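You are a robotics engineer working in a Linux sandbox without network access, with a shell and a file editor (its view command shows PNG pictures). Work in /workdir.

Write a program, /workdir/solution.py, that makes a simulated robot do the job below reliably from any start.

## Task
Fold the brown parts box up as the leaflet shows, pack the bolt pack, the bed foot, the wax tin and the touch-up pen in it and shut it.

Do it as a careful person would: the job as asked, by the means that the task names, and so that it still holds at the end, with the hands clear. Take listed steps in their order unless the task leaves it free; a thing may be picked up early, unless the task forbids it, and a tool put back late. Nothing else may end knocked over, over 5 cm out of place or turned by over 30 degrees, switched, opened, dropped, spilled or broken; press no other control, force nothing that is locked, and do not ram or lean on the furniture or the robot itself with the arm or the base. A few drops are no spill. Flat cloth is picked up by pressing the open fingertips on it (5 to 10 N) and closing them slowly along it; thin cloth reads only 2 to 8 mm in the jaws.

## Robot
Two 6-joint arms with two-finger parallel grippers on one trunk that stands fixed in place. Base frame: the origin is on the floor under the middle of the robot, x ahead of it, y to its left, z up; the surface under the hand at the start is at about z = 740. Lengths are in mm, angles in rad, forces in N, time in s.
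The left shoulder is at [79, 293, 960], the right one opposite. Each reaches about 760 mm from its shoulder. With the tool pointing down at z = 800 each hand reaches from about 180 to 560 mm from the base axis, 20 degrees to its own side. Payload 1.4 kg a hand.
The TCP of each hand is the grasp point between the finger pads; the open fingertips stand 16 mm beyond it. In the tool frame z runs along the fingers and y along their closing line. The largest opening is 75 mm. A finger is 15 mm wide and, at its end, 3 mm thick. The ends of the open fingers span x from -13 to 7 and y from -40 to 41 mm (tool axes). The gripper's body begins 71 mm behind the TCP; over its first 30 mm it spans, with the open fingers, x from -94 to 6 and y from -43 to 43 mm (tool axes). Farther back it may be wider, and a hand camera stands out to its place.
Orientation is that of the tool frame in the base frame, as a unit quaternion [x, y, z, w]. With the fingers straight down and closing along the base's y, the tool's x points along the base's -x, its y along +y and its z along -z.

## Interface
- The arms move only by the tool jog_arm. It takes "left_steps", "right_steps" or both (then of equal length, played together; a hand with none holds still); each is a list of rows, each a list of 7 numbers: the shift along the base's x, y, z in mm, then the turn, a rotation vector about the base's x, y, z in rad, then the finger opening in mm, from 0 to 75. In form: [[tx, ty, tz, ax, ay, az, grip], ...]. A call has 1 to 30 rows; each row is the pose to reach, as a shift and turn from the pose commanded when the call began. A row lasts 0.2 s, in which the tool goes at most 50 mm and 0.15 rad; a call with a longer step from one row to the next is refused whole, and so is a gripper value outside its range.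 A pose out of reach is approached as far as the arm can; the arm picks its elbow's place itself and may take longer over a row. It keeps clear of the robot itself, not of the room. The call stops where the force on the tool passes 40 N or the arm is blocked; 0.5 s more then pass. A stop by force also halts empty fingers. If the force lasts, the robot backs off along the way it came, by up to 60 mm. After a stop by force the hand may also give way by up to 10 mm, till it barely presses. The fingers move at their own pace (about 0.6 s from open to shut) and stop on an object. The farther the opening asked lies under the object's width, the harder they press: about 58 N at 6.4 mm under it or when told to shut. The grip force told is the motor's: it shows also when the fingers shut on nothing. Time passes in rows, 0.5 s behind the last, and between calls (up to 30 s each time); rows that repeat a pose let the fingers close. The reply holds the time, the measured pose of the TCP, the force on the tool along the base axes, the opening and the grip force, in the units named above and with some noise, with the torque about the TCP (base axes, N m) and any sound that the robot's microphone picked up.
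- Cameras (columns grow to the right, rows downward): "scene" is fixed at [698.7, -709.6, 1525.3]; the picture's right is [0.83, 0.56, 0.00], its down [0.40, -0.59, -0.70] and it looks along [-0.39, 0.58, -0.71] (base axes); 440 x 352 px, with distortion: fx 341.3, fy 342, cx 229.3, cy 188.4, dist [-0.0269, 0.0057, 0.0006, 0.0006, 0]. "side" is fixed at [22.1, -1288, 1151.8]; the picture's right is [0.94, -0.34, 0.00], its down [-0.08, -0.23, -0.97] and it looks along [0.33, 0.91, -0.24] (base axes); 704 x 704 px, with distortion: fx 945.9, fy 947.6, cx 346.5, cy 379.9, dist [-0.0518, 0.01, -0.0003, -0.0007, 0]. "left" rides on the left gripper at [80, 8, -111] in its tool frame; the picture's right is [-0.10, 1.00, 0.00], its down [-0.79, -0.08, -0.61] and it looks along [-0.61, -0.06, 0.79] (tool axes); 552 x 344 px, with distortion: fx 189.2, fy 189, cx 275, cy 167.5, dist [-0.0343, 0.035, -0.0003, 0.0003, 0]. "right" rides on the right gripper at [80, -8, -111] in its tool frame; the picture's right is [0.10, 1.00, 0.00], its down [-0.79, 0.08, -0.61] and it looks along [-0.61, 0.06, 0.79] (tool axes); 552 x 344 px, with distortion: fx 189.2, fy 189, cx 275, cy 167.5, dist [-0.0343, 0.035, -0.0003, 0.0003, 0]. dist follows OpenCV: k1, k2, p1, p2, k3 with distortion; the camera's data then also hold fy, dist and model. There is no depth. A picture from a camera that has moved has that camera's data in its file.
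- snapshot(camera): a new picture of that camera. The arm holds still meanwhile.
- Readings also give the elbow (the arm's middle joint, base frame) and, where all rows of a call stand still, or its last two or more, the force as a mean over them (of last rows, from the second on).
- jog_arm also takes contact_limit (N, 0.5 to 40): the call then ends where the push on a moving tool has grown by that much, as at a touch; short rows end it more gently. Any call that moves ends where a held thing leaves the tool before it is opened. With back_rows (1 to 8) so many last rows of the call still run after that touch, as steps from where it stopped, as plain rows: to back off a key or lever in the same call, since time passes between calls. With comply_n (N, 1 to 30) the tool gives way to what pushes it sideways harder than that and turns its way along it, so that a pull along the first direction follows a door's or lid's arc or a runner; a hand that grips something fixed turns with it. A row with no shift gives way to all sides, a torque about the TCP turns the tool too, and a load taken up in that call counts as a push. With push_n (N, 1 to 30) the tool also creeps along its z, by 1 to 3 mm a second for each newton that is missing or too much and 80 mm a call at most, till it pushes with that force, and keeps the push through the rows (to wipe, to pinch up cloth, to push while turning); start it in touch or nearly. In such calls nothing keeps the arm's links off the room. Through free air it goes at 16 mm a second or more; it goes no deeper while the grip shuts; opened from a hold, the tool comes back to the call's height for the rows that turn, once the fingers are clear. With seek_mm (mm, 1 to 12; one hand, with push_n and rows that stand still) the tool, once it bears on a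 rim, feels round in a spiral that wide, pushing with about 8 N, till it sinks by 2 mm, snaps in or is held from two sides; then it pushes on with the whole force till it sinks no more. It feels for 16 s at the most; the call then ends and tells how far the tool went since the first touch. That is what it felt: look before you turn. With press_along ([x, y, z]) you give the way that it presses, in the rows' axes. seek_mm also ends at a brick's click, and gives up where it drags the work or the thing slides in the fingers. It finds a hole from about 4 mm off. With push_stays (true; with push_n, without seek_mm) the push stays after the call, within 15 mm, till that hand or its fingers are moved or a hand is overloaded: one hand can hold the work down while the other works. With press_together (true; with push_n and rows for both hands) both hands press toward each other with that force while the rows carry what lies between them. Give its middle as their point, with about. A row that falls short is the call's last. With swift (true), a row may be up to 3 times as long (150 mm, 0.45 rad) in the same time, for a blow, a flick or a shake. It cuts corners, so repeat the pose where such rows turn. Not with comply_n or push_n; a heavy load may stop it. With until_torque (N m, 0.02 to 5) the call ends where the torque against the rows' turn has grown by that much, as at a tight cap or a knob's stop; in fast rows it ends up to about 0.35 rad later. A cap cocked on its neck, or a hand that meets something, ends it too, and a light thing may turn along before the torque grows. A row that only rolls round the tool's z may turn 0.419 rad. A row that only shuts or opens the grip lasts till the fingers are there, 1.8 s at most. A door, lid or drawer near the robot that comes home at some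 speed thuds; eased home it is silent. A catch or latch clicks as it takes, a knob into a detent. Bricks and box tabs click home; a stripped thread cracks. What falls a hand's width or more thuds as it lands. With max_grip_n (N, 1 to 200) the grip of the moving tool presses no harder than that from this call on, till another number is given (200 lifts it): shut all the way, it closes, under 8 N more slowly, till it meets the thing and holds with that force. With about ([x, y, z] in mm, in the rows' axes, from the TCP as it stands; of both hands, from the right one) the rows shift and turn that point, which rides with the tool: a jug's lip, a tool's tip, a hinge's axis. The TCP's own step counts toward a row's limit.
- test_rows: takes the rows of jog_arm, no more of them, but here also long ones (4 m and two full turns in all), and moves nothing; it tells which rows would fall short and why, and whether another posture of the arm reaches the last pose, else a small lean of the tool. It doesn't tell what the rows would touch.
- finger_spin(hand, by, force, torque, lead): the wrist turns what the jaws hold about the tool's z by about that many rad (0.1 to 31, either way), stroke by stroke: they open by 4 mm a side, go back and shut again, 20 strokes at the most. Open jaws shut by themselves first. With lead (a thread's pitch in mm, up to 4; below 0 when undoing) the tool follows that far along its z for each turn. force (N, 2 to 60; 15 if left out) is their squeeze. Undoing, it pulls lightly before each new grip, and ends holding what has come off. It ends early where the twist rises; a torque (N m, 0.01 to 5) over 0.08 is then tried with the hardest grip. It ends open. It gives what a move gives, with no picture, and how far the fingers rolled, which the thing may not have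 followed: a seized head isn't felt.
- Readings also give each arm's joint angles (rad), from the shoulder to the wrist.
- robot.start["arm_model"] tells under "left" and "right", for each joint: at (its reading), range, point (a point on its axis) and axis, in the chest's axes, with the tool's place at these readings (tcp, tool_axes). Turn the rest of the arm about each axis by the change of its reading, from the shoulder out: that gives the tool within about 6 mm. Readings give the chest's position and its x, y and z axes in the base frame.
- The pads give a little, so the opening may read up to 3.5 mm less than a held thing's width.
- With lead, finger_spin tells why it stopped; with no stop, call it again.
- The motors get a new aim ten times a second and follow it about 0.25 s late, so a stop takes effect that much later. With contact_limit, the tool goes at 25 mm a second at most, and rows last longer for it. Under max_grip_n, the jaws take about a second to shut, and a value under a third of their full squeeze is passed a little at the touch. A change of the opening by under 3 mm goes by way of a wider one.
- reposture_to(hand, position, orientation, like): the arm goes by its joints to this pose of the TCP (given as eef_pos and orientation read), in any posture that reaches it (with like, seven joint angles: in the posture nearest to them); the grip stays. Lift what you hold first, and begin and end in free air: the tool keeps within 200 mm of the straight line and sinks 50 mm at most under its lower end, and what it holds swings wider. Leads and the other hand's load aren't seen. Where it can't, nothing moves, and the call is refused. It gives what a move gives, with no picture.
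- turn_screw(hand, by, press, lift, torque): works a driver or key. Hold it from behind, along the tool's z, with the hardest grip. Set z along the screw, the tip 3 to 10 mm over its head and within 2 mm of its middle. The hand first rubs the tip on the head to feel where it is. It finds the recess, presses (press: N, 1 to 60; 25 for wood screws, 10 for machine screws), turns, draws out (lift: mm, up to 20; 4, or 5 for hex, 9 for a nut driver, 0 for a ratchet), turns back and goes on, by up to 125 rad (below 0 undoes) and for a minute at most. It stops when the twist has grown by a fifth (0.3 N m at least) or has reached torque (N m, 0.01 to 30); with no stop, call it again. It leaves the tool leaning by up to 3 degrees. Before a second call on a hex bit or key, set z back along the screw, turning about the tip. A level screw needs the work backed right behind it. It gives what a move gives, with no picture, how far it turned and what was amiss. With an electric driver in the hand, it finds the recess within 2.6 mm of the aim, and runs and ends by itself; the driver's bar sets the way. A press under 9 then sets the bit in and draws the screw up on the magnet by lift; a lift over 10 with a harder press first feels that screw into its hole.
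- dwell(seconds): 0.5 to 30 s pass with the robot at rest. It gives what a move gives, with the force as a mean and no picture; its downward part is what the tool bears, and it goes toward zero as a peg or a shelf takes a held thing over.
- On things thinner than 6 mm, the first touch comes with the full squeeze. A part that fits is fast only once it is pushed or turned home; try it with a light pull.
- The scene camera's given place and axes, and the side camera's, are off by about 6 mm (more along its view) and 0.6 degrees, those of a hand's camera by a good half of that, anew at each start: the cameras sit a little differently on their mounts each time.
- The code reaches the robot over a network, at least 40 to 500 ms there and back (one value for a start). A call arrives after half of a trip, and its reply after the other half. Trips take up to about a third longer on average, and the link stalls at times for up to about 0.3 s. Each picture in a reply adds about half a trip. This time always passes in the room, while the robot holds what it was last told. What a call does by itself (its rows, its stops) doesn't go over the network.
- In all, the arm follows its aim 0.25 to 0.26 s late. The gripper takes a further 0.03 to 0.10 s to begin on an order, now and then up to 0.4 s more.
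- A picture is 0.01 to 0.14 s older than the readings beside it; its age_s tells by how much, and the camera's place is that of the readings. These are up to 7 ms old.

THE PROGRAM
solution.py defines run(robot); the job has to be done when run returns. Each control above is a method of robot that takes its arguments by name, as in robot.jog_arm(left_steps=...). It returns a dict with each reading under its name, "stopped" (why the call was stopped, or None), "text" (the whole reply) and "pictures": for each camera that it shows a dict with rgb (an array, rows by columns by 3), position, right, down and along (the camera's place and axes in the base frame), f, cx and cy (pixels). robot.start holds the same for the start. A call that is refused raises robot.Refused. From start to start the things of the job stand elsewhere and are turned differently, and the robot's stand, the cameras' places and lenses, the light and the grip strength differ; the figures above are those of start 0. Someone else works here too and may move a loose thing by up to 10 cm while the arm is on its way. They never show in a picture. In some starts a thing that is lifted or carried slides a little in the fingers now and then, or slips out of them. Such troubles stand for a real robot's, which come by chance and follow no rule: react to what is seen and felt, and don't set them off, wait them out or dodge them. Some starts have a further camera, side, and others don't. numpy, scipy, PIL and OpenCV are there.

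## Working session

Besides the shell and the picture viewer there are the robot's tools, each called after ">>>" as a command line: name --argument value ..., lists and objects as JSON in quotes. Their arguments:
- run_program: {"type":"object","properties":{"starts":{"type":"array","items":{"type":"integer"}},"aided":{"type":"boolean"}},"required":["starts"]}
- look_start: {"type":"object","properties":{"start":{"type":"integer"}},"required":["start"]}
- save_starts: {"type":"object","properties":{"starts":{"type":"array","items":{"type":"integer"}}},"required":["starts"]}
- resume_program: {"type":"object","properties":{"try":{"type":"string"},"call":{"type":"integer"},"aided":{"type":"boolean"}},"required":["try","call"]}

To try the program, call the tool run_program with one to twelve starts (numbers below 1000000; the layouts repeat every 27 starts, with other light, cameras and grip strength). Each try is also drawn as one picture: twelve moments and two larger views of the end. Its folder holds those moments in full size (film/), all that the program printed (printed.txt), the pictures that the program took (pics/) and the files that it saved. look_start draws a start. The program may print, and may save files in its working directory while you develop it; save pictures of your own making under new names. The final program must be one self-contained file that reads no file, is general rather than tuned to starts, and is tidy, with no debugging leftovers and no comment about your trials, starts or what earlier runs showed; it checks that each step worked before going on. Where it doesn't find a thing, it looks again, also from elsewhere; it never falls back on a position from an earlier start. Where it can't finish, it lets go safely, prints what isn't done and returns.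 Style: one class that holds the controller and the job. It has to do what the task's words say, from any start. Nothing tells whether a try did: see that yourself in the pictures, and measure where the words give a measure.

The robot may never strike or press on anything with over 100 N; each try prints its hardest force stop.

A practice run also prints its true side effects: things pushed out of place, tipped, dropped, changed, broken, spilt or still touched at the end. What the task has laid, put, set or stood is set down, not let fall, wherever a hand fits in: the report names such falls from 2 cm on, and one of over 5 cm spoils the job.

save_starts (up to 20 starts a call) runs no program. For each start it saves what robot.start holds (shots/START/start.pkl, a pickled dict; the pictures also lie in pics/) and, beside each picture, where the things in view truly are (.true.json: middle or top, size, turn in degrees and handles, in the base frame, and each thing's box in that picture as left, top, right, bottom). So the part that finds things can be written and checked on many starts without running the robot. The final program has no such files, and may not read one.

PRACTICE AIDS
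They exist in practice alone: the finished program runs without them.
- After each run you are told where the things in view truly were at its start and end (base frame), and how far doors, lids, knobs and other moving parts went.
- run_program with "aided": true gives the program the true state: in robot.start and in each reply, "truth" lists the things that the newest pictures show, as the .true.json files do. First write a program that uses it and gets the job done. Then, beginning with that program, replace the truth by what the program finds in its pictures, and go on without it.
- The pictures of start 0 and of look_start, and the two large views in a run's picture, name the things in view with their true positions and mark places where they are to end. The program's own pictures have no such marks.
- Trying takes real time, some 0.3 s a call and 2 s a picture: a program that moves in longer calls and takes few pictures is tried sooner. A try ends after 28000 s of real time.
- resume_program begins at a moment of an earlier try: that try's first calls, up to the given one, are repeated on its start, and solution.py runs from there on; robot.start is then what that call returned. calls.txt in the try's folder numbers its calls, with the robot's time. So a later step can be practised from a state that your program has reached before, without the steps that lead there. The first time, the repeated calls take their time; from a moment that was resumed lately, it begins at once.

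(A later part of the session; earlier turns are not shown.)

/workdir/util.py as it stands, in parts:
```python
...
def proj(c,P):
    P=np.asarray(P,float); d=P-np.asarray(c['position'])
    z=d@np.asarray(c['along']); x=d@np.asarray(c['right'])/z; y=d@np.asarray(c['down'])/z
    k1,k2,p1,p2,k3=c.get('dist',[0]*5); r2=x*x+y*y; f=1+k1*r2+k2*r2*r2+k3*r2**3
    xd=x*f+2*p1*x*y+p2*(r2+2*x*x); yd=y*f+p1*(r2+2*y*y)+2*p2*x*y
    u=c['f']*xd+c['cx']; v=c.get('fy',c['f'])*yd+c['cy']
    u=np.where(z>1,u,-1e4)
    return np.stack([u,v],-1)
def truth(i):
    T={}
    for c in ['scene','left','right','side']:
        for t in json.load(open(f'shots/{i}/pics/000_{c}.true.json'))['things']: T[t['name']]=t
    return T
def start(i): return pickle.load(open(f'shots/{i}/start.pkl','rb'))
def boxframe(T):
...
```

View /workdir/runs/004_start4/film.png

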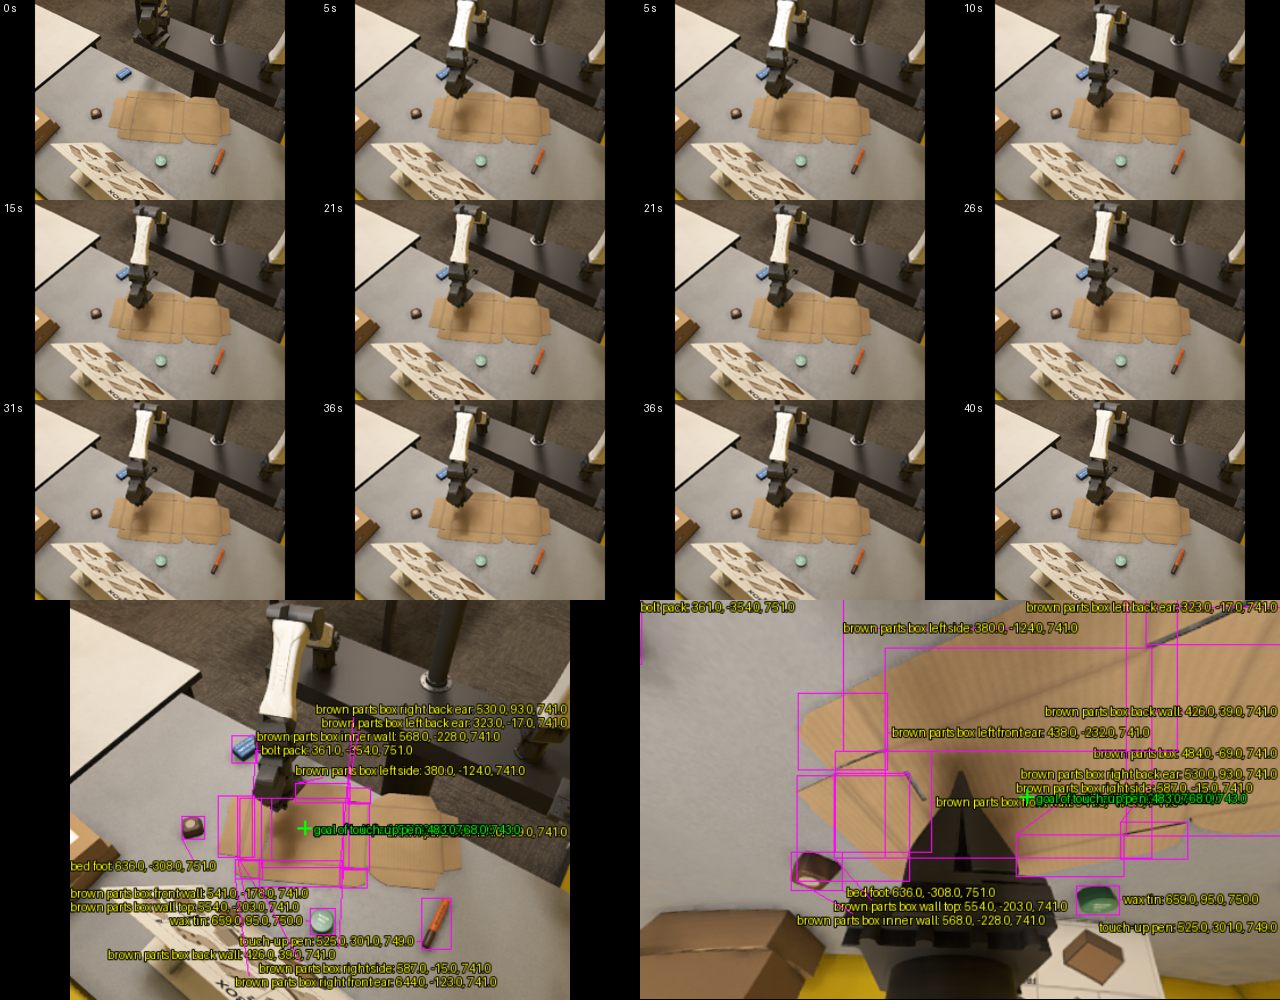

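```bash
cd /workdir; mkdir -p src; cat > src/base.py <<'E'
import numpy as np
import cv2
from scipy.spatial.transform import Rotation as Rot
from scipy.optimize import least_squares

HANDS = ("left", "right")
X, Y, Z = np.eye(3)
DOWN = np.diag([-1.0, 1.0, -1.0])
TABLE = 740.0


def unit(v):
    v = np.asarray(v, float)
    return v / np.linalg.norm(v, axis=-1, keepdims=True)


def rotv(v):
    """Matrix of a rotation vector."""
    return cv2.Rodrigues(np.asarray(v, float))[0]


def rot(axis, degrees):
    return rotv(np.asarray(axis, float) * np.radians(degrees))


def logr(R):
    return Rot.from_matrix(R).as_rotvec()


def frame(R=np.eye(3), p=(0, 0, 0)):
    T = np.eye(4)
    T[:3, :3], T[:3, 3] = R, p
    return T


def inv(T):
    return frame(T[:3, :3].T, -T[:3, :3].T @ T[:3, 3])


def apply(T, P):
    return np.asarray(P, float) @ T[:3, :3].T + T[:3, 3]


def about(point, axis, degrees):
    R = rot(axis, degrees)
    return frame(R, np.asarray(point, float) - R @ point)


def blend(A, B, s):
    return frame(rotv(s * logr(B[:3, :3] @ A[:3, :3].T)) @ A[:3, :3], (1 - s) * A[:3, 3] + s * B[:3, 3])


def wrap(a):
    return (a + np.pi) % (2 * np.pi) - np.pi


class Arm:
    """Kinematics of one arm, in the base frame."""
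    USED = [0, 1, 3, 4, 5, 6]

    def __init__(self, model, chest):
        self.q0 = np.array(model["at"])[self.USED]
        self.range = np.array(model["range"])[self.USED]
        self.point = np.array(model["point"])[self.USED] + chest
        self.axis = unit(np.array(model["axis"])[self.USED])
        axes = Rot.from_matrix(np.array(model["tool_axes"]).T).as_matrix()
        self.tool0 = frame(axes, np.array(model["tcp"]) + chest)

    def chain(self, q):
        """Joint points, joint axes and the tool's pose at these joint angles."""
        T, points, axes = np.eye(4), [], []
        for p, a, d in zip(self.point, self.axis, q - self.q0):
            points.append(apply(T, p))
            axes.append(T[:3, :3] @ a)
            T = T @ about(p, a, np.degrees(d))
        return np.array(points), np.array(axes), T @ self.tool0
E
cat > src/exp.py <<'E'
import pickle, time
class Ex:
    def __init__(s, robot):
        s.robot=robot; s.r=robot.start; s.log=[]; s.n=0
        s.cmd={h:s.read(h) for h in HANDS}; s.grip={h:s.r[h+'_opening'] for h in HANDS}
        s.f=open('log.txt','w')
    def pr(s,*a): print(*a,file=s.f); s.f.flush()
    def read(s,h): return frame(Rot.from_quat(s.r[h+'_orientation']).as_matrix(), s.r[h+'_eef_pos'])
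    def move(s, goals, speed=25, spin=0.12, grip=None, hold=0, **kw):
        """goals: hand -> list of poses"""
        goals={h:([g] if isinstance(g,np.ndarray) else list(g)) for h,g in goals.items()}
        if grip: s.grip.update(grip)
        rows={h:[] for h in goals}; last={h:s.cmd[h] for h in goals}
        for k in range(max(map(len,goals.values()))):
            nxt={h:g[min(k,len(g)-1)] for h,g in goals.items()}
            n=max(1,int(np.ceil(max(max(np.linalg.norm(nxt[h][:3,3]-last[h][:3,3])/speed,np.linalg.norm(logr(nxt[h][:3,:3]@last[h][:3,:3].T))/spin) for h in goals))))
            for h in goals: rows[h]+=[blend(last[h],nxt[h],(i+1)/n) for i in range(n)]
            last=nxt
        for h in goals: rows[h]+=[last[h]]*hold
        N=len(rows[h])
        for i in range(0,N,30):
            a={h+'_steps':[[*map(float,T[:3,3]-s.cmd[h][:3,3]),*map(float,logr(T[:3,:3]@s.cmd[h][:3,:3].T)),float(np.clip(s.grip[h],0,75))] for T in rows[h][i:i+30]] for h in goals}
            s.r=s.robot.jog_arm(**a,**kw); s.n+=1
            for h in goals: s.cmd[h]=rows[h][i:i+30][-1]
            s.log.append(dict(kind='move',n=s.n,r=s.r,cmd=dict(s.cmd)))
            extra=[l for l in s.r['text'].split('\n') if not l.startswith(('left_','right_','chest','time_s','left joints','right joints'))]
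            if extra: s.pr('  !!',s.n,extra)
    def snap(s,cam):
        r=s.robot.snapshot(camera=cam); s.n+=1
        p=r['pictures'][cam]
        s.log.append(dict(kind='snap',n=s.n,cam=cam,pic={k:v for k,v in p.items() if k!='rgb'},r=s.r,truth=r.get('truth'),cmd=dict(s.cmd)))
        s.truth={t['name']:t for t in r.get('truth') or []}
        return p
    def save(s):
        pickle.dump(dict(log=s.log,start={k:v for k,v in s.robot.start.items() if k!='pictures'}),open('log.pkl','wb'))
def run(robot):
    e=Ex(robot)
    try: main(e)
    finally: e.save()
E
cat > e1.py <<'E'
def main(e):
    c=e.r['pictures']['side']; p=np.array([400,-520,980.])
    d=p-c['position']; az=np.degrees(np.arctan2(d[1],d[0]))
    e.pr(az)
    for g in (75,0):
        for yaw in ((az-90,az-180,az) if g else (az,az-45,az-90,az-135,az-180)):
            e.move({'right':[frame(rot(Z,az-90)@DOWN,p),frame(rot(Z,yaw)@DOWN,p)]},grip={'right':g},hold=3); e.snap('side'); e.pr(e.n,g,yaw)
    e.move({'right':frame(DOWN,[300,-400,950])})
    rng=np.random.default_rng(0)
    for h,sg in (('left',1),('right',-1)):
        for k in range(22):
            p=np.array([rng.uniform(330,470),rng.uniform(-60,180)*sg,rng.uniform(790,900)])
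            az=np.degrees(np.arctan2(p[1]-sg*300,p[0]-60))
            R=rot(Z,az)@rot(Y,-rng.uniform(10,35))@rot(X,rng.uniform(-25,25))@rot(Z,rng.uniform(-85,85))@DOWN
            e.move({h:frame(R,p)},grip={h:[0,75,30][k%3]},hold=2); e.snap(h)
        e.move({h:frame(DOWN,[300,sg*400,950])})
E
cat src/base.py src/exp.py e1.py > solution.py
```

```text
(no output)
```

>>> run_program --starts '[11]' --aided true

```text
start 11: the program ran to its end; ended at 204 s after 109 calls; force stops 0; side effects: none; picture: runs/005_start11/film.png
truly, at the start (base frame, mm): brown parts box middle [492.0, 16.0, 741.0], turned 32.0 degrees; bolt pack middle [715.0, -306.0, 751.0], turned 132.0 degrees; brown parts box inside top [491.0, 17.0, 743.0], turned 32.0 degrees; bed foot middle [450.0, -399.0, 751.0], turned 98.0 degrees; wax tin middle [457.0, 510.0, 750.0], turned -85.0 degrees; touch-up pen middle [476.0, 415.0, 749.0], turned 58.0 degrees; brown parts box left lid wing middle [273.0, 166.0, 741.0], turned to 0.0 degrees (shut 90.0, open 0.0); brown parts box left back ear middle [328.0, 58.0, 741.0], turned to 0.0 degrees (shut 90.0, open 0.0); brown parts box lid middle [366.0, 219.0, 741.0], turned to 0.0 degrees (shut 90.0, open 0.0); brown parts box back wall middle [428.0, 120.0, 741.0], turned to -0.0 degrees (shut 90.0, open 0.0); brown parts box lid flap middle [307.0, 315.0, 741.0], turned to 0.0 degrees (shut 90.0, open 0.0); brown parts box left side middle [392.0, -46.0, 741.0], turned to 0.0 degrees (shut 90.0, open 0.0); brown parts box right lid wing middle [456.0, 279.0, 741.0], turned to 0.0 degrees (shut 90.0, open 0.0); brown parts box right back ear middle [527.0, 181.0, 741.0], turned to 0.0 degrees (shut 90.0, open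 0.0); brown parts box right side middle [592.0, 77.0, 741.0], turned to 0.0 degrees (shut 90.0, open 0.0); brown parts box left front ear middle [457.0, -150.0, 741.0], turned to -0.0 degrees (shut 90.0, open 0.0)
truly, at the end (base frame, mm): brown parts box middle [492.0, 16.0, 741.0], turned 32.0 degrees; bolt pack middle [715.0, -306.0, 751.0], turned 132.0 degrees; brown parts box inside top [491.0, 17.0, 743.0], turned 32.0 degrees; bed foot middle [450.0, -399.0, 751.0], turned 98.0 degrees; wax tin middle [457.0, 510.0, 750.0], turned -85.0 degrees; touch-up pen middle [476.0, 415.0, 749.0], turned 58.0 degrees; brown parts box lid flap middle [307.0, 315.0, 741.0], turned to 0.0 degrees (shut 90.0, open 0.0); brown parts box lid middle [366.0, 219.0, 741.0], turned to 0.0 degrees (shut 90.0, open 0.0); brown parts box right lid wing middle [456.0, 279.0, 741.0], turned to 0.0 degrees (shut 90.0, open 0.0); brown parts box left lid wing middle [273.0, 166.0, 741.0], turned to 0.0 degrees (shut 90.0, open 0.0); brown parts box left front ear middle [457.0, -150.0, 741.0], turned to -0.0 degrees (shut 90.0, open 0.0); brown parts box back wall middle [428.0, 120.0, 741.0], turned to -0.0 degrees (shut 90.0, open 0.0); brown parts box right back ear middle [527.0, 181.0, 741.0], turned to 0.0 degrees (shut 90.0, open 0.0); brown parts box left back ear middle [328.0, 58.0, 741.0], turned to 0.0 degrees (shut 90.0, open 0.0); brown parts box left side middle [392.0, -46.0, 741.0], turned to 0.0 degrees (shut 90.0, open 0.0); brown parts box inner wall middle [586.0, -137.0, 741.0], turned to 0.0 degrees (shut 90.0, open 0.0)
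truly, parts that move: brown parts box left lid wing turns from 90 (shut) to 0 (open) degrees: 0 at the start, 0 to 0 on the way, 0 at the end; brown parts box left back ear turns from 90 (shut) to 0 (open) degrees: 0 at the start, 0 to 0 on the way, 0 at the end; brown parts box lid turns from 90 (shut) to 0 (open) degrees: 0 at the start, 0 to 0 on the way, 0 at the end; brown parts box back wall turns from 90 (shut) to 0 (open) degrees: -0 at the start, -0 to -0 on the way, -0 at the end; brown parts box lid flap turns from 90 (shut) to 0 (open) degrees: 0 at the start, 0 to 0 on the way, 0 at the end; brown parts box left side turns from 90 (shut) to 0 (open) degrees: 0 at the start, 0 to 0 on the way, 0 at the end; brown parts box right lid wing turns from 90 (shut) to 0 (open) degrees: 0 at the start, 0 to 0 on the way, 0 at the end; brown parts box right back ear turns from 90 (shut) to 0 (open) degrees: 0 at the start, 0 to 0 on the way, 0 at the end
```

```bash
cd /workdir; R=runs/005_start11; ls $R; cut -c1-250 $R/log.txt; cat >> util.py <<'E'
import sys,glob
exec(open('/workdir/src/base.py').read())
def loadrun(R):
    if isinstance(R,int): R=glob.glob(f'/workdir/runs/{R:03d}_*')[0]
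    d=pickle.load(open(R+'/log.pkl','rb'))
    snaps=[l for l in d['log'] if l['kind']=='snap']
    files=sorted([f for f in glob.glob(R+'/pics/*.png')],key=lambda f:int(f.split('/')[-1].split('_')[0]))[-len(snaps):] if snaps else []
    for l,f in zip(snaps,files):
        assert f.endswith(l['cam']+'.png'),(f,l['cam'])
        l['pic']['rgb']=cv2.imread(f)[...,::-1].copy(); l['file']=f
    d['snaps']=snaps
    return d
def readpose(r,h): return frame(Rot.from_quat(r[h+'_orientation']).as_matrix(), r[h+'_eef_pos'])
def sheet(ims,cols,name='v/a.png',scale=1):
    H=max(i.shape[0] for i in ims);W=max(i.shape[1] for i in ims)
    ims=[cv2.copyMakeBorder(i,0,H-i.shape[0],0,W-i.shape[1],0) for i in ims]
    ims+= [np.zeros_like(ims[0])]*(-len(ims)%cols)
    o=np.vstack([np.hstack(ims[r:r+cols]) for r in range(0,len(ims),cols)])
    if scale!=1: o=cv2.resize(o,None,fx=scale,fy=scale,interpolation=cv2.INTER_AREA if scale<1 else cv2.INTER_CUBIC)
    cv2.imwrite('/workdir/'+name,o[...,::-1])
E
python3 -c "
from util import *
d=loadrun(5); out=[]
for k in (0,1,3,5,7):
    l=d['snaps'][k]; T=readpose(l['r'],'right'); c=l['pic']
    v=T[:3,:3].T@unit(T[:3,3]-c['position']); ax=1 if abs(v[0])>abs(v[1]) else 0
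    A,B=np.meshgrid(np.arange(-150,130,.5),np.arange(-290,30,.5))
    P=np.zeros(A.shape+(3,)); P[...,ax]=A; P[...,2]=B
    if ax==1: P[...,0]=-10
    uv=proj(c,apply(T,P)).astype(np.float32)
    im=cv2.remap(c['rgb'],uv[...,0],uv[...,1],cv2.INTER_CUBIC); im=(255*(im/255.)**.55).astype(np.uint8)
    for a in range(-140,130,20):
      for b in range(-280,30,20): cv2.circle(im,(2*(a+150),2*(b+290)),2 if a%100==0 and b%100==0 else 1,(255,0,0) if a%100==0 or b%100==0 else (0,0,255),-1)
    cv2.putText(im,'xy'[ax]+str(np.round(v,2)),(5,20),0,.6,(255,0,0),2); out.append(im)
sheet(out,3)
"
```

```text
calls.txt
film
film.png
log.pkl
log.txt
pics
printed.txt
solution.py
64.72502910641983
  !! 1 ['right hand out of reach, approached as far as the arm can: row 4 (row 4: joint 4 at its end (1 is at the shoulder); short by 13.0 mm and 0.087 rad)']
2 75 -25.274970893580175
4 75 -115.27497089358017
7 75 64.72502910641983
10 0 64.72502910641983
12 0 19.725029106419825
14 0 -25.274970893580175
16 0 -70.27497089358017
18 0 -115.27497089358017
```

View /workdir/v/a.png

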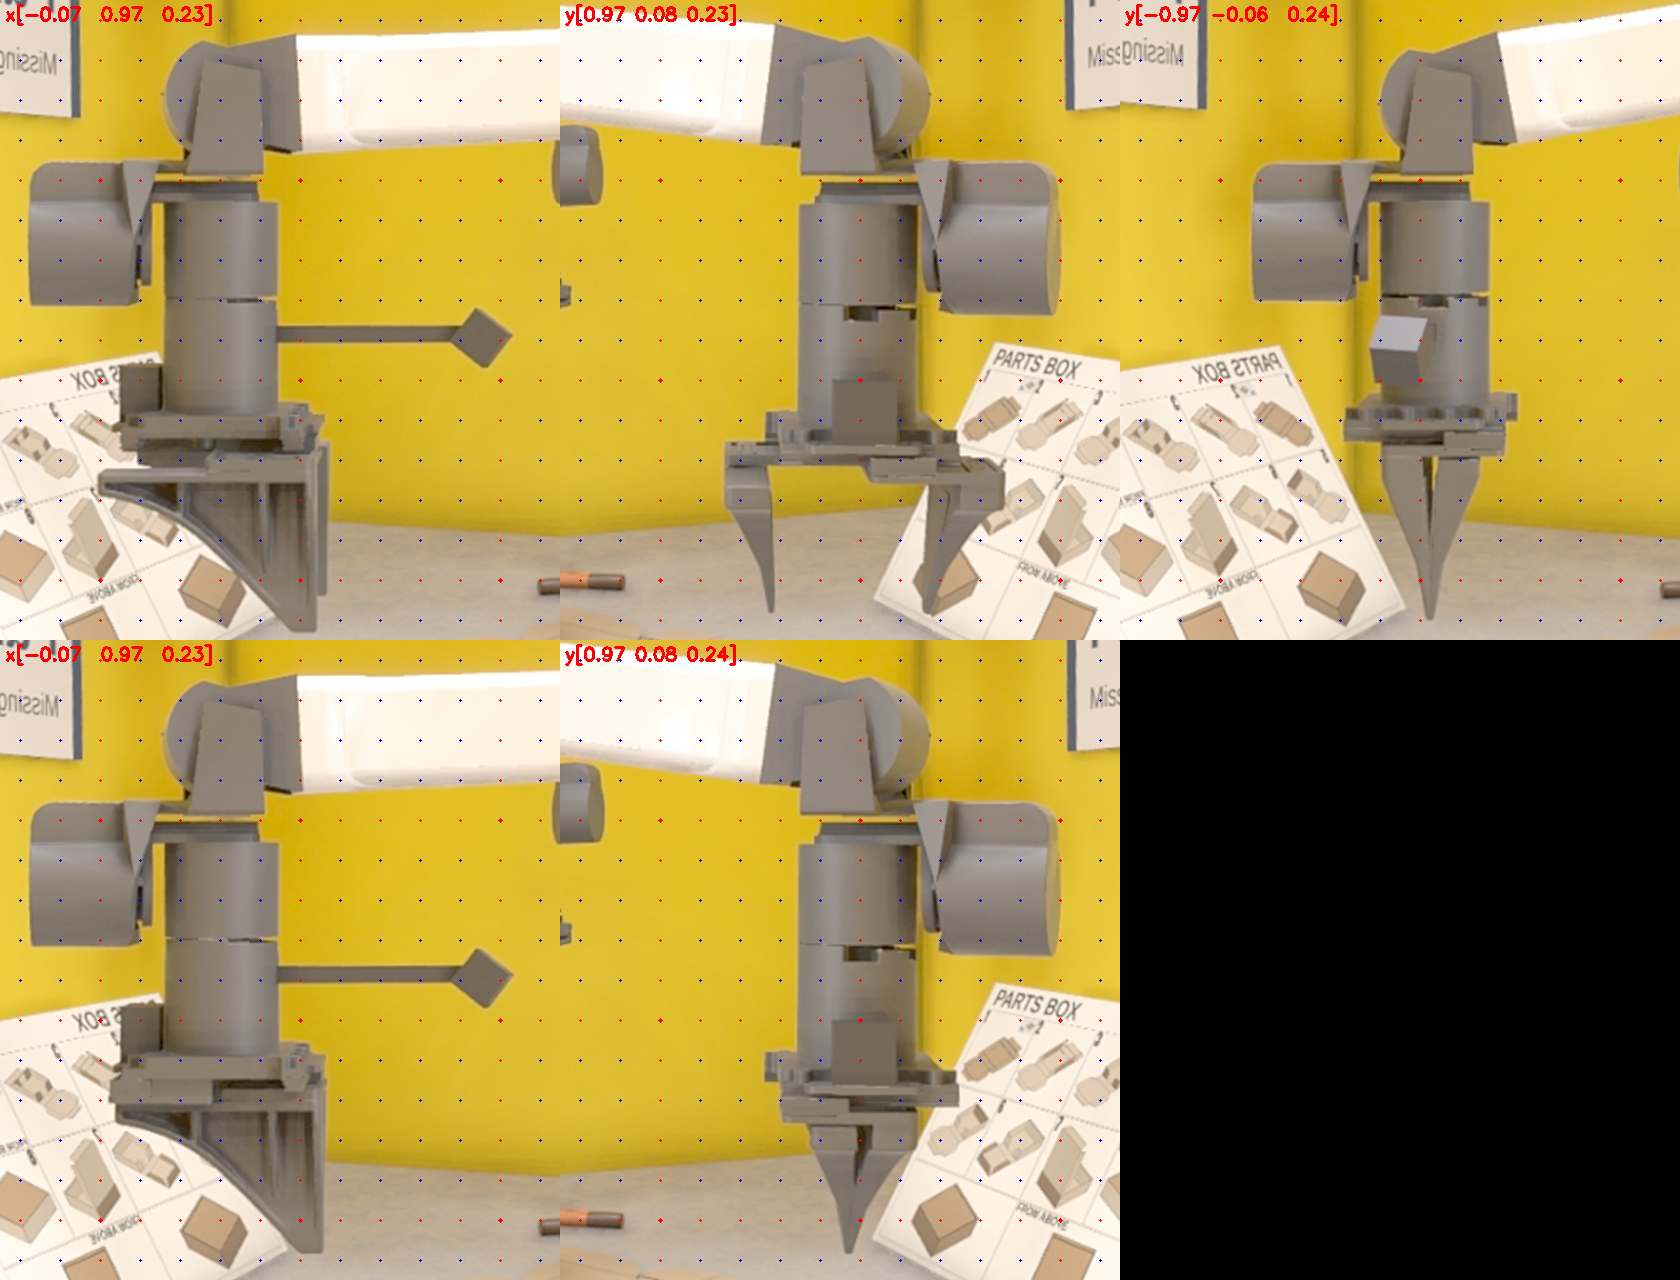

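```bash
cd /workdir
cat > cal1.py <<'E'
from util import *
half=[(0,-202),(33,-202),(35,-204.7),(66,-204.7),(68,-202),(86,-202),(87.5,-154.3),(91,-147.4),(92.5,-151.8),(131,-151.8),(141.5,-133),(141.5,-93.2),(143,-93.2),(143,93.2),(141.5,93.2),(141.5,131),(131,150.2),(92.5,150.2),(87,150),(104,160),(118,175),(127.5,194),(127.5,309),(87,322),(87,330.7),(82,330.7),(72,372.7),(0,372.7)]
poly=np.array(half+[(-x,y) for x,y in half[-2:0:-1]])
def samples(poly,step=6):
    P=[];D=[]
    for a,b in zip(poly,np.roll(poly,-1,0)):
        L=np.linalg.norm(b-a)
        if L<12: continue
        for s in np.linspace(4,L-4,int(L/step)): P.append(a+(b-a)*s/L);D.append((b-a)/L)
    return np.array(P),np.array(D)
SP,SD=samples(poly)
def camT(c): return frame(Rot.from_matrix(np.array([c['right'],c['down'],c['along']]).T).as_matrix(),c['position'])
def pj(c,T,P):
    return proj(dict(c,position=T[:3,3],right=T[:3,0],down=T[:3,1],along=T[:3,2]),P)
def fit(c,B,T=None):
    if T is None: T=camT(c)
    im=cv2.GaussianBlur(c['rgb'].astype(np.float32),(0,0),.7); f=(im[...,0]-im[...,2])/(im.sum(2)+10)
    dark=cv2.dilate(cv2.morphologyEx(((im.max(2)<95)&(f<.17)).astype(np.uint8),cv2.MORPH_OPEN,np.ones((4,4))),np.ones((9,9)))
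    H,W=f.shape
    for L in (22,14,8,5,3,3):
        N=np.c_[SD[:,1],-SD[:,0]]; cb=apply(inv(B),T[:3,3]); face=((cb[:2]-SP)*N).sum(1)>0
        Pb=np.c_[SP,np.where(face,0.5,3)]
        P=apply(B,Pb);Q=apply(B,Pb+np.c_[SD,0*SD[:,0]])
        u=pj(c,T,P);t=unit(pj(c,T,Q)-u+1e-9);n=np.c_[-t[:,1],t[:,0]]
        ok=(u[:,0]>4)&(u[:,0]<W-5)&(u[:,1]>4)&(u[:,1]<H-5)
        s=np.arange(-L-1.5,L+1.6,.25);g=(u[:,None]+s[None,:,None]*n[:,None]).astype(np.float32)
        pr=cv2.remap(f,g[...,0],g[...,1],cv2.INTER_LINEAR,borderMode=cv2.BORDER_REPLICATE);dk=cv2.remap(dark,g[...,0],g[...,1],cv2.INTER_NEAREST)
        e=(pr[:,:-12]-pr[:,12:])*(1-dk[:,6:-6]);k=e.argmax(1);i=np.arange(len(k))
        ok&=(e[i,k]>.06)&(k>0)&(k<e.shape[1]-1)&(dk[:,len(s)//2]==0)
        tgt=u+n*s[6:-6][k][:,None]
        def res(x): return ((pj(c,T@frame(rotv(x[:3]/200),x[3:]),P[ok])-tgt[ok])*n[ok]).sum(1)
        r=least_squares(lambda x:np.r_[res(x),x*.03],np.zeros(6),loss='cauchy',f_scale=max(.5,L/6)); rs=res(r.x); T=T@frame(rotv(r.x[:3]/200),r.x[3:])
    return T,ok.sum(),np.median(abs(rs)),(P[ok],tgt[ok],n[ok])
if __name__=='__main__':
    d=loadrun(5); o,R=boxframe(truth(11)); B=frame(R,o)
    Xg,Yg=np.meshgrid(np.arange(-160,160,1/3),np.arange(-215,385,1/3),indexing='ij');G=apply(B,np.stack([Xg,Yg,0*Xg+3],-1))
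    acc=0;wa=0;out=[]
    for l in d['snaps'][8:]:
        c=l['pic'];h=l['cam'];T,n,m,obs=fit(c,B);Tr=readpose(l['r'],h);M=inv(Tr)@camT(c);Tt=T@inv(M)
        print(h[0],n,round(m,2),'tcp err',np.round(Tt[:3,3]-Tr[:3,3],1),'rot',np.round(np.degrees(logr(Tt[:3,:3]@Tr[:3,:3].T)),1),'tool',np.round(np.degrees(logr(Tr[:3,:3].T@Tt[:3,:3])),1),np.round(Tr[:3,:3].T@(Tt[:3,3]-Tr[:3,3]),1))
        out.append((h,l['r'],{k:v for k,v in c.items() if k!='rgb'},T,M,obs,m))
        if m<.5:
            uv=pj(c,T,G).astype(np.float32);im=cv2.remap(c['rgb'],uv[...,0],uv[...,1],cv2.INTER_CUBIC).astype(np.float32)
            good=cv2.erode(cv2.morphologyEx((c['rgb'].max(2)>105).astype(np.uint8),cv2.MORPH_CLOSE,np.ones((7,7))),np.ones((9,9)),borderValue=0)
            w=cv2.remap(good,uv[...,0],uv[...,1],0)*(T[2,3]-740)**3/np.linalg.norm(G-T[:3,3],axis=-1)**6
            acc=acc+im*w[...,None];wa=wa+w
    im=(acc/(wa[...,None]+1e-30)).astype(np.uint8); np.save('templ.npy',im)
    for x,y in poly: cv2.circle(im,(int((y+215)*3),int((x+160)*3)),2,(255,0,0),-1)
    sheet([im],1); pickle.dump(out,open('cal5.pkl','wb'))
E
python3 cal1.py
```

```text
l 159 0.27 tcp err [-1.5 -0.9 -4. ] rot [-0.4 -1.8  0.4] tool [ 1.1 -1.3 -0.7] [2.9 0.3 3.3]
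l 120 0.24 tcp err [-1.9 -3.2  3.4] rot [-0.3 -0.9  0.2] tool [-0.9  0.2 -0.3] [-2.9  1.5 -3.9]
l 103 0.18 tcp err [-2.7 -0.9 -4.3] rot [-0.4 -1.4  0.5] tool [-0.6 -1.2 -0.8] [ 2.8 -3.3  2.8]
l 134 0.21 tcp err [-2.  -3.1 -3.2] rot [-0.4 -1.6  0.2] tool [-0.1 -1.7 -0.3] [ 2.  -3.6  2.7]
l 136 0.25 tcp err [-4.1 -8.9 -1.3] rot [ 0.3 -1.6  0.7] tool [-0.7 -1.6 -0.1] [ 3.3 -9.3  0.7]
l 110 0.05 tcp err [-1.8  1.1  0. ] rot [-0.4 -1.2  0.6] tool [-1.1 -0.6 -0.4] [ 1.5 -1.1 -1. ]
l 148 0.24 tcp err [-2.3 -3.5  1.3] rot [-0.3 -1.4  0.2] tool [-1.  -1.  -0.2] [-1.9 -3.6 -1.7]
l 112 0.2 tcp err [-3.3  3.1 -0.3] rot [-0.3 -1.2  0.5] tool [-0.2 -1.3  0.1] [ 3.7  1.3 -2.2]
l 140 0.21 tcp err [-1.3 -4.2  1.3] rot [-0.1 -1.1  0.7] tool [-0.9  0.4 -0.9] [-3.9  0.3 -2.3]
l 80 0.23 tcp err [-3.9 -2.9 -2.5] rot [-0.8 -1.1  0.7] tool [-1.5  0.2 -0.2] [-3.7 -2.8  2.9]
l 103 0.03 tcp err [-4.2  0.7 -1.7] rot [-0.3 -1.3  0.3] tool [-0.1 -1.3  0.2] [ 4.5 -0.2  0.5]
l 93 0.25 tcp err [-1.9 -3.2 -0.9] rot [-0.1 -2.1  0.3] tool [ 1.6 -1.4 -0.4] [ 3.8 -0.6  0.4]
l 103 0.23 tcp err [ 0.1 -2.3  1.1] rot [-0.5 -1.3  0.5] tool [ 1.3 -0.3 -0.6] [ 1.8 -1.5 -0.9]
l 119 0.25 tcp err [-1.3 -1.4 -2.5] rot [-0.1 -1.9  0.5] tool [ 0.5 -1.9 -0.2] [ 2.3 -0.3  2.1]
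l 142 0.25 tcp err [-3.9 -4.6 -0.1] rot [ 0.2 -1.6  0.5] tool [-0.1 -1.6  0.5] [ 4.4 -3.9  1.4]
l 95 0.25 tcp err [-1.2  0.4  2.5] rot [-1.  -1.4  0.1] tool [ 1.4  0.1 -1. ] [-1.2  0.  -2.5]
l 157 0.23 tcp err [-2.  -1.5  3.7] rot [-0.3 -1.3  0.6] tool [-1.3 -0.6 -0.3] [-2.1 -1.  -3.8]
l 96 0.21 tcp err [-2.  -2.3  0.1] rot [ 0.1 -2.   0.3] tool [ 1.5 -1.3  0.1] [ 3.   0.1 -0.4]
l 128 0.25 tcp err [-0.9 -3.2  1.8] rot [-0.  -0.9  0.7] tool [-0.7  0.5 -0.8] [-3.   0.9 -2.1]
l 125 0.24 tcp err [-1.  -5.9 -0. ] rot [ 0.  -0.8  0.4] tool [-0.7  0.3 -0.4] [-5.8  0.7 -1.1]
l 119 0.22 tcp err [-1.3 -4.5  0.9] rot [ 0.2 -0.9  0.2] tool [-0.9  0.1  0.2] [-4.4 -1.6  0.8]
l 101 0.23 tcp err [-4.6  3.  -1.4] rot [-0.8 -1.   0.1] tool [ 0.2 -1.2 -0.2] [ 5.7  0.4 -0.3]
r 160 0.24 tcp err [ 1.  -2.  -1.7] rot [-2.1 -1.1 -0.9] tool [2.2 1.2 0. ] [ 1.8 -2.   0.9]
r 133 0.25 tcp err [-3.6 -2.4 -6.8] rot [-1.9 -1.4 -0.6] tool [ 1.4 -2.  -0.4] [ 2.9 -6.2  4.2]
r 97 0.15 tcp err [ 1.7 -0.9  2.8] rot [-1.3 -1.4 -1. ] tool [1.6 1.4 0. ] [ 0.2 -3.  -1.7]
r 110 0.22 tcp err [ 3.4 -3.   2. ] rot [-1.2 -1.9 -0.8] tool [ 2.2  1.  -0.1] [ 2.1 -4.4 -0.8]
r 126 0.26 tcp err [ 1.3 -0.7 -1.9] rot [-1.7 -1.5 -0.1] tool [ 2.2 -0.3 -0.4] [-0.3 -1.1  2.1]
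r 91 0.24 tcp err [ 1.5  2.  -8.5] rot [-1.5 -3.5  0.1] tool [ 3.7  1.1 -0.3] [-2.5  1.7  8.3]
r 118 0.2 tcp err [-0.6 -5.3 -2.6] rot [-1.1 -1.1 -1.1] tool [ 0.9 -1.6  0.1] [-0.4 -5.8  1. ]
r 169 0.23 tcp err [-0.6  0.8 -0.5] rot [-1.9 -0.6 -1.1] tool [ 1.4  1.8 -0.1] [-0.2  0.9  0.6]
r 131 0.25 tcp err [-0.3 -5.5 -5.8] rot [-1.8 -1.4 -1. ] tool [ 1.6 -1.9 -0.2] [-0.1 -7.5  2.8]
r 160 0.24 tcp err [ 1.7 -2.3  0.6] rot [-1.5 -1.5 -0.8] tool [ 2.2 -0.5  0.2] [-0.4 -2.9  0.5]
r 141 0.27 tcp err [-0.2 -0.9  2.4] rot [-1.  -2.4 -0.6] tool [ 2.4  1.2 -0.1] [ 0.9 -1.2 -2. ]
r 106 0.23 tcp err [-2.  -3.6 -5.7] rot [-1.8 -1.2 -0.4] tool [ 1.3 -1.7 -0.2] [ 1.2 -5.4  4.3]
r 134 0.16 tcp err [ 0.8 -1.5 -0.4] rot [-1.6 -1.9 -0.5] tool [2.2 1.2 0. ] [ 1.4 -1.   0.4]
r 165 0.24 tcp err [ 2.5 -4.4  0.8] rot [-1.2 -1.7 -0.8] tool [ 2.  -1.  -0.1] [-0.6 -5.   0.5]
r 125 0.24 tcp err [-4.  -2.3 -8.3] rot [-1.7 -1.4 -0.6] tool [ 1.1 -1.9 -0.6] [ 3.  -7.6  4.7]
r 200 0.24 tcp err [ 0.7 -5.5 -4.4] rot [-1.4 -1.6 -0.8] tool [ 1.5 -1.7 -0.2] [ 0.1 -6.6  2.3]
r 134 0.25 tcp err [ 1.6 -1.6  3.1] rot [-1.9 -1.3 -0.4] tool [ 1.3  1.9 -0.5] [ 1.  -2.5 -2.8]
r 123 0.22 tcp err [ 2.3 -4.2  7.2] rot [-1.6 -1.3 -1.1] tool [ 0.2  2.3 -0.1] [ 4.6 -3.2 -6.6]
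r 177 0.24 tcp err [ 1.2 -1.4 -2. ] rot [-2.  -1.  -0.4] tool [ 2.   0.9 -0.4] [ 1.1 -1.9  1.5]
r 110 0.23 tcp err [ 1.8 -3.5 -1.3] rot [-1.4 -0.9 -0.8] tool [ 1.5 -1.1 -0.1] [-1.3 -3.5  1.7]
r 92 0.16 tcp err [-4.4 -0.3 -5.5] rot [-1.8 -0.6 -0.3] tool [ 1.1 -1.6 -0.3] [ 2.6 -5.2  4. ]
r 132 0.21 tcp err [-2.  -3.3 -7.2] rot [-2.  -1.3 -0.8] tool [ 1.6 -1.9 -0.1] [ 1.5 -6.2  5.1]/workdir/cal1.py:43: RuntimeWarning: overflow encountered in cast
  uv=pj(c,T,G).astype(np.float32);im=cv2.remap(c['rgb'],uv[...,0],uv[...,1],cv2.INTER_CUBIC).astype(np.float32)
```

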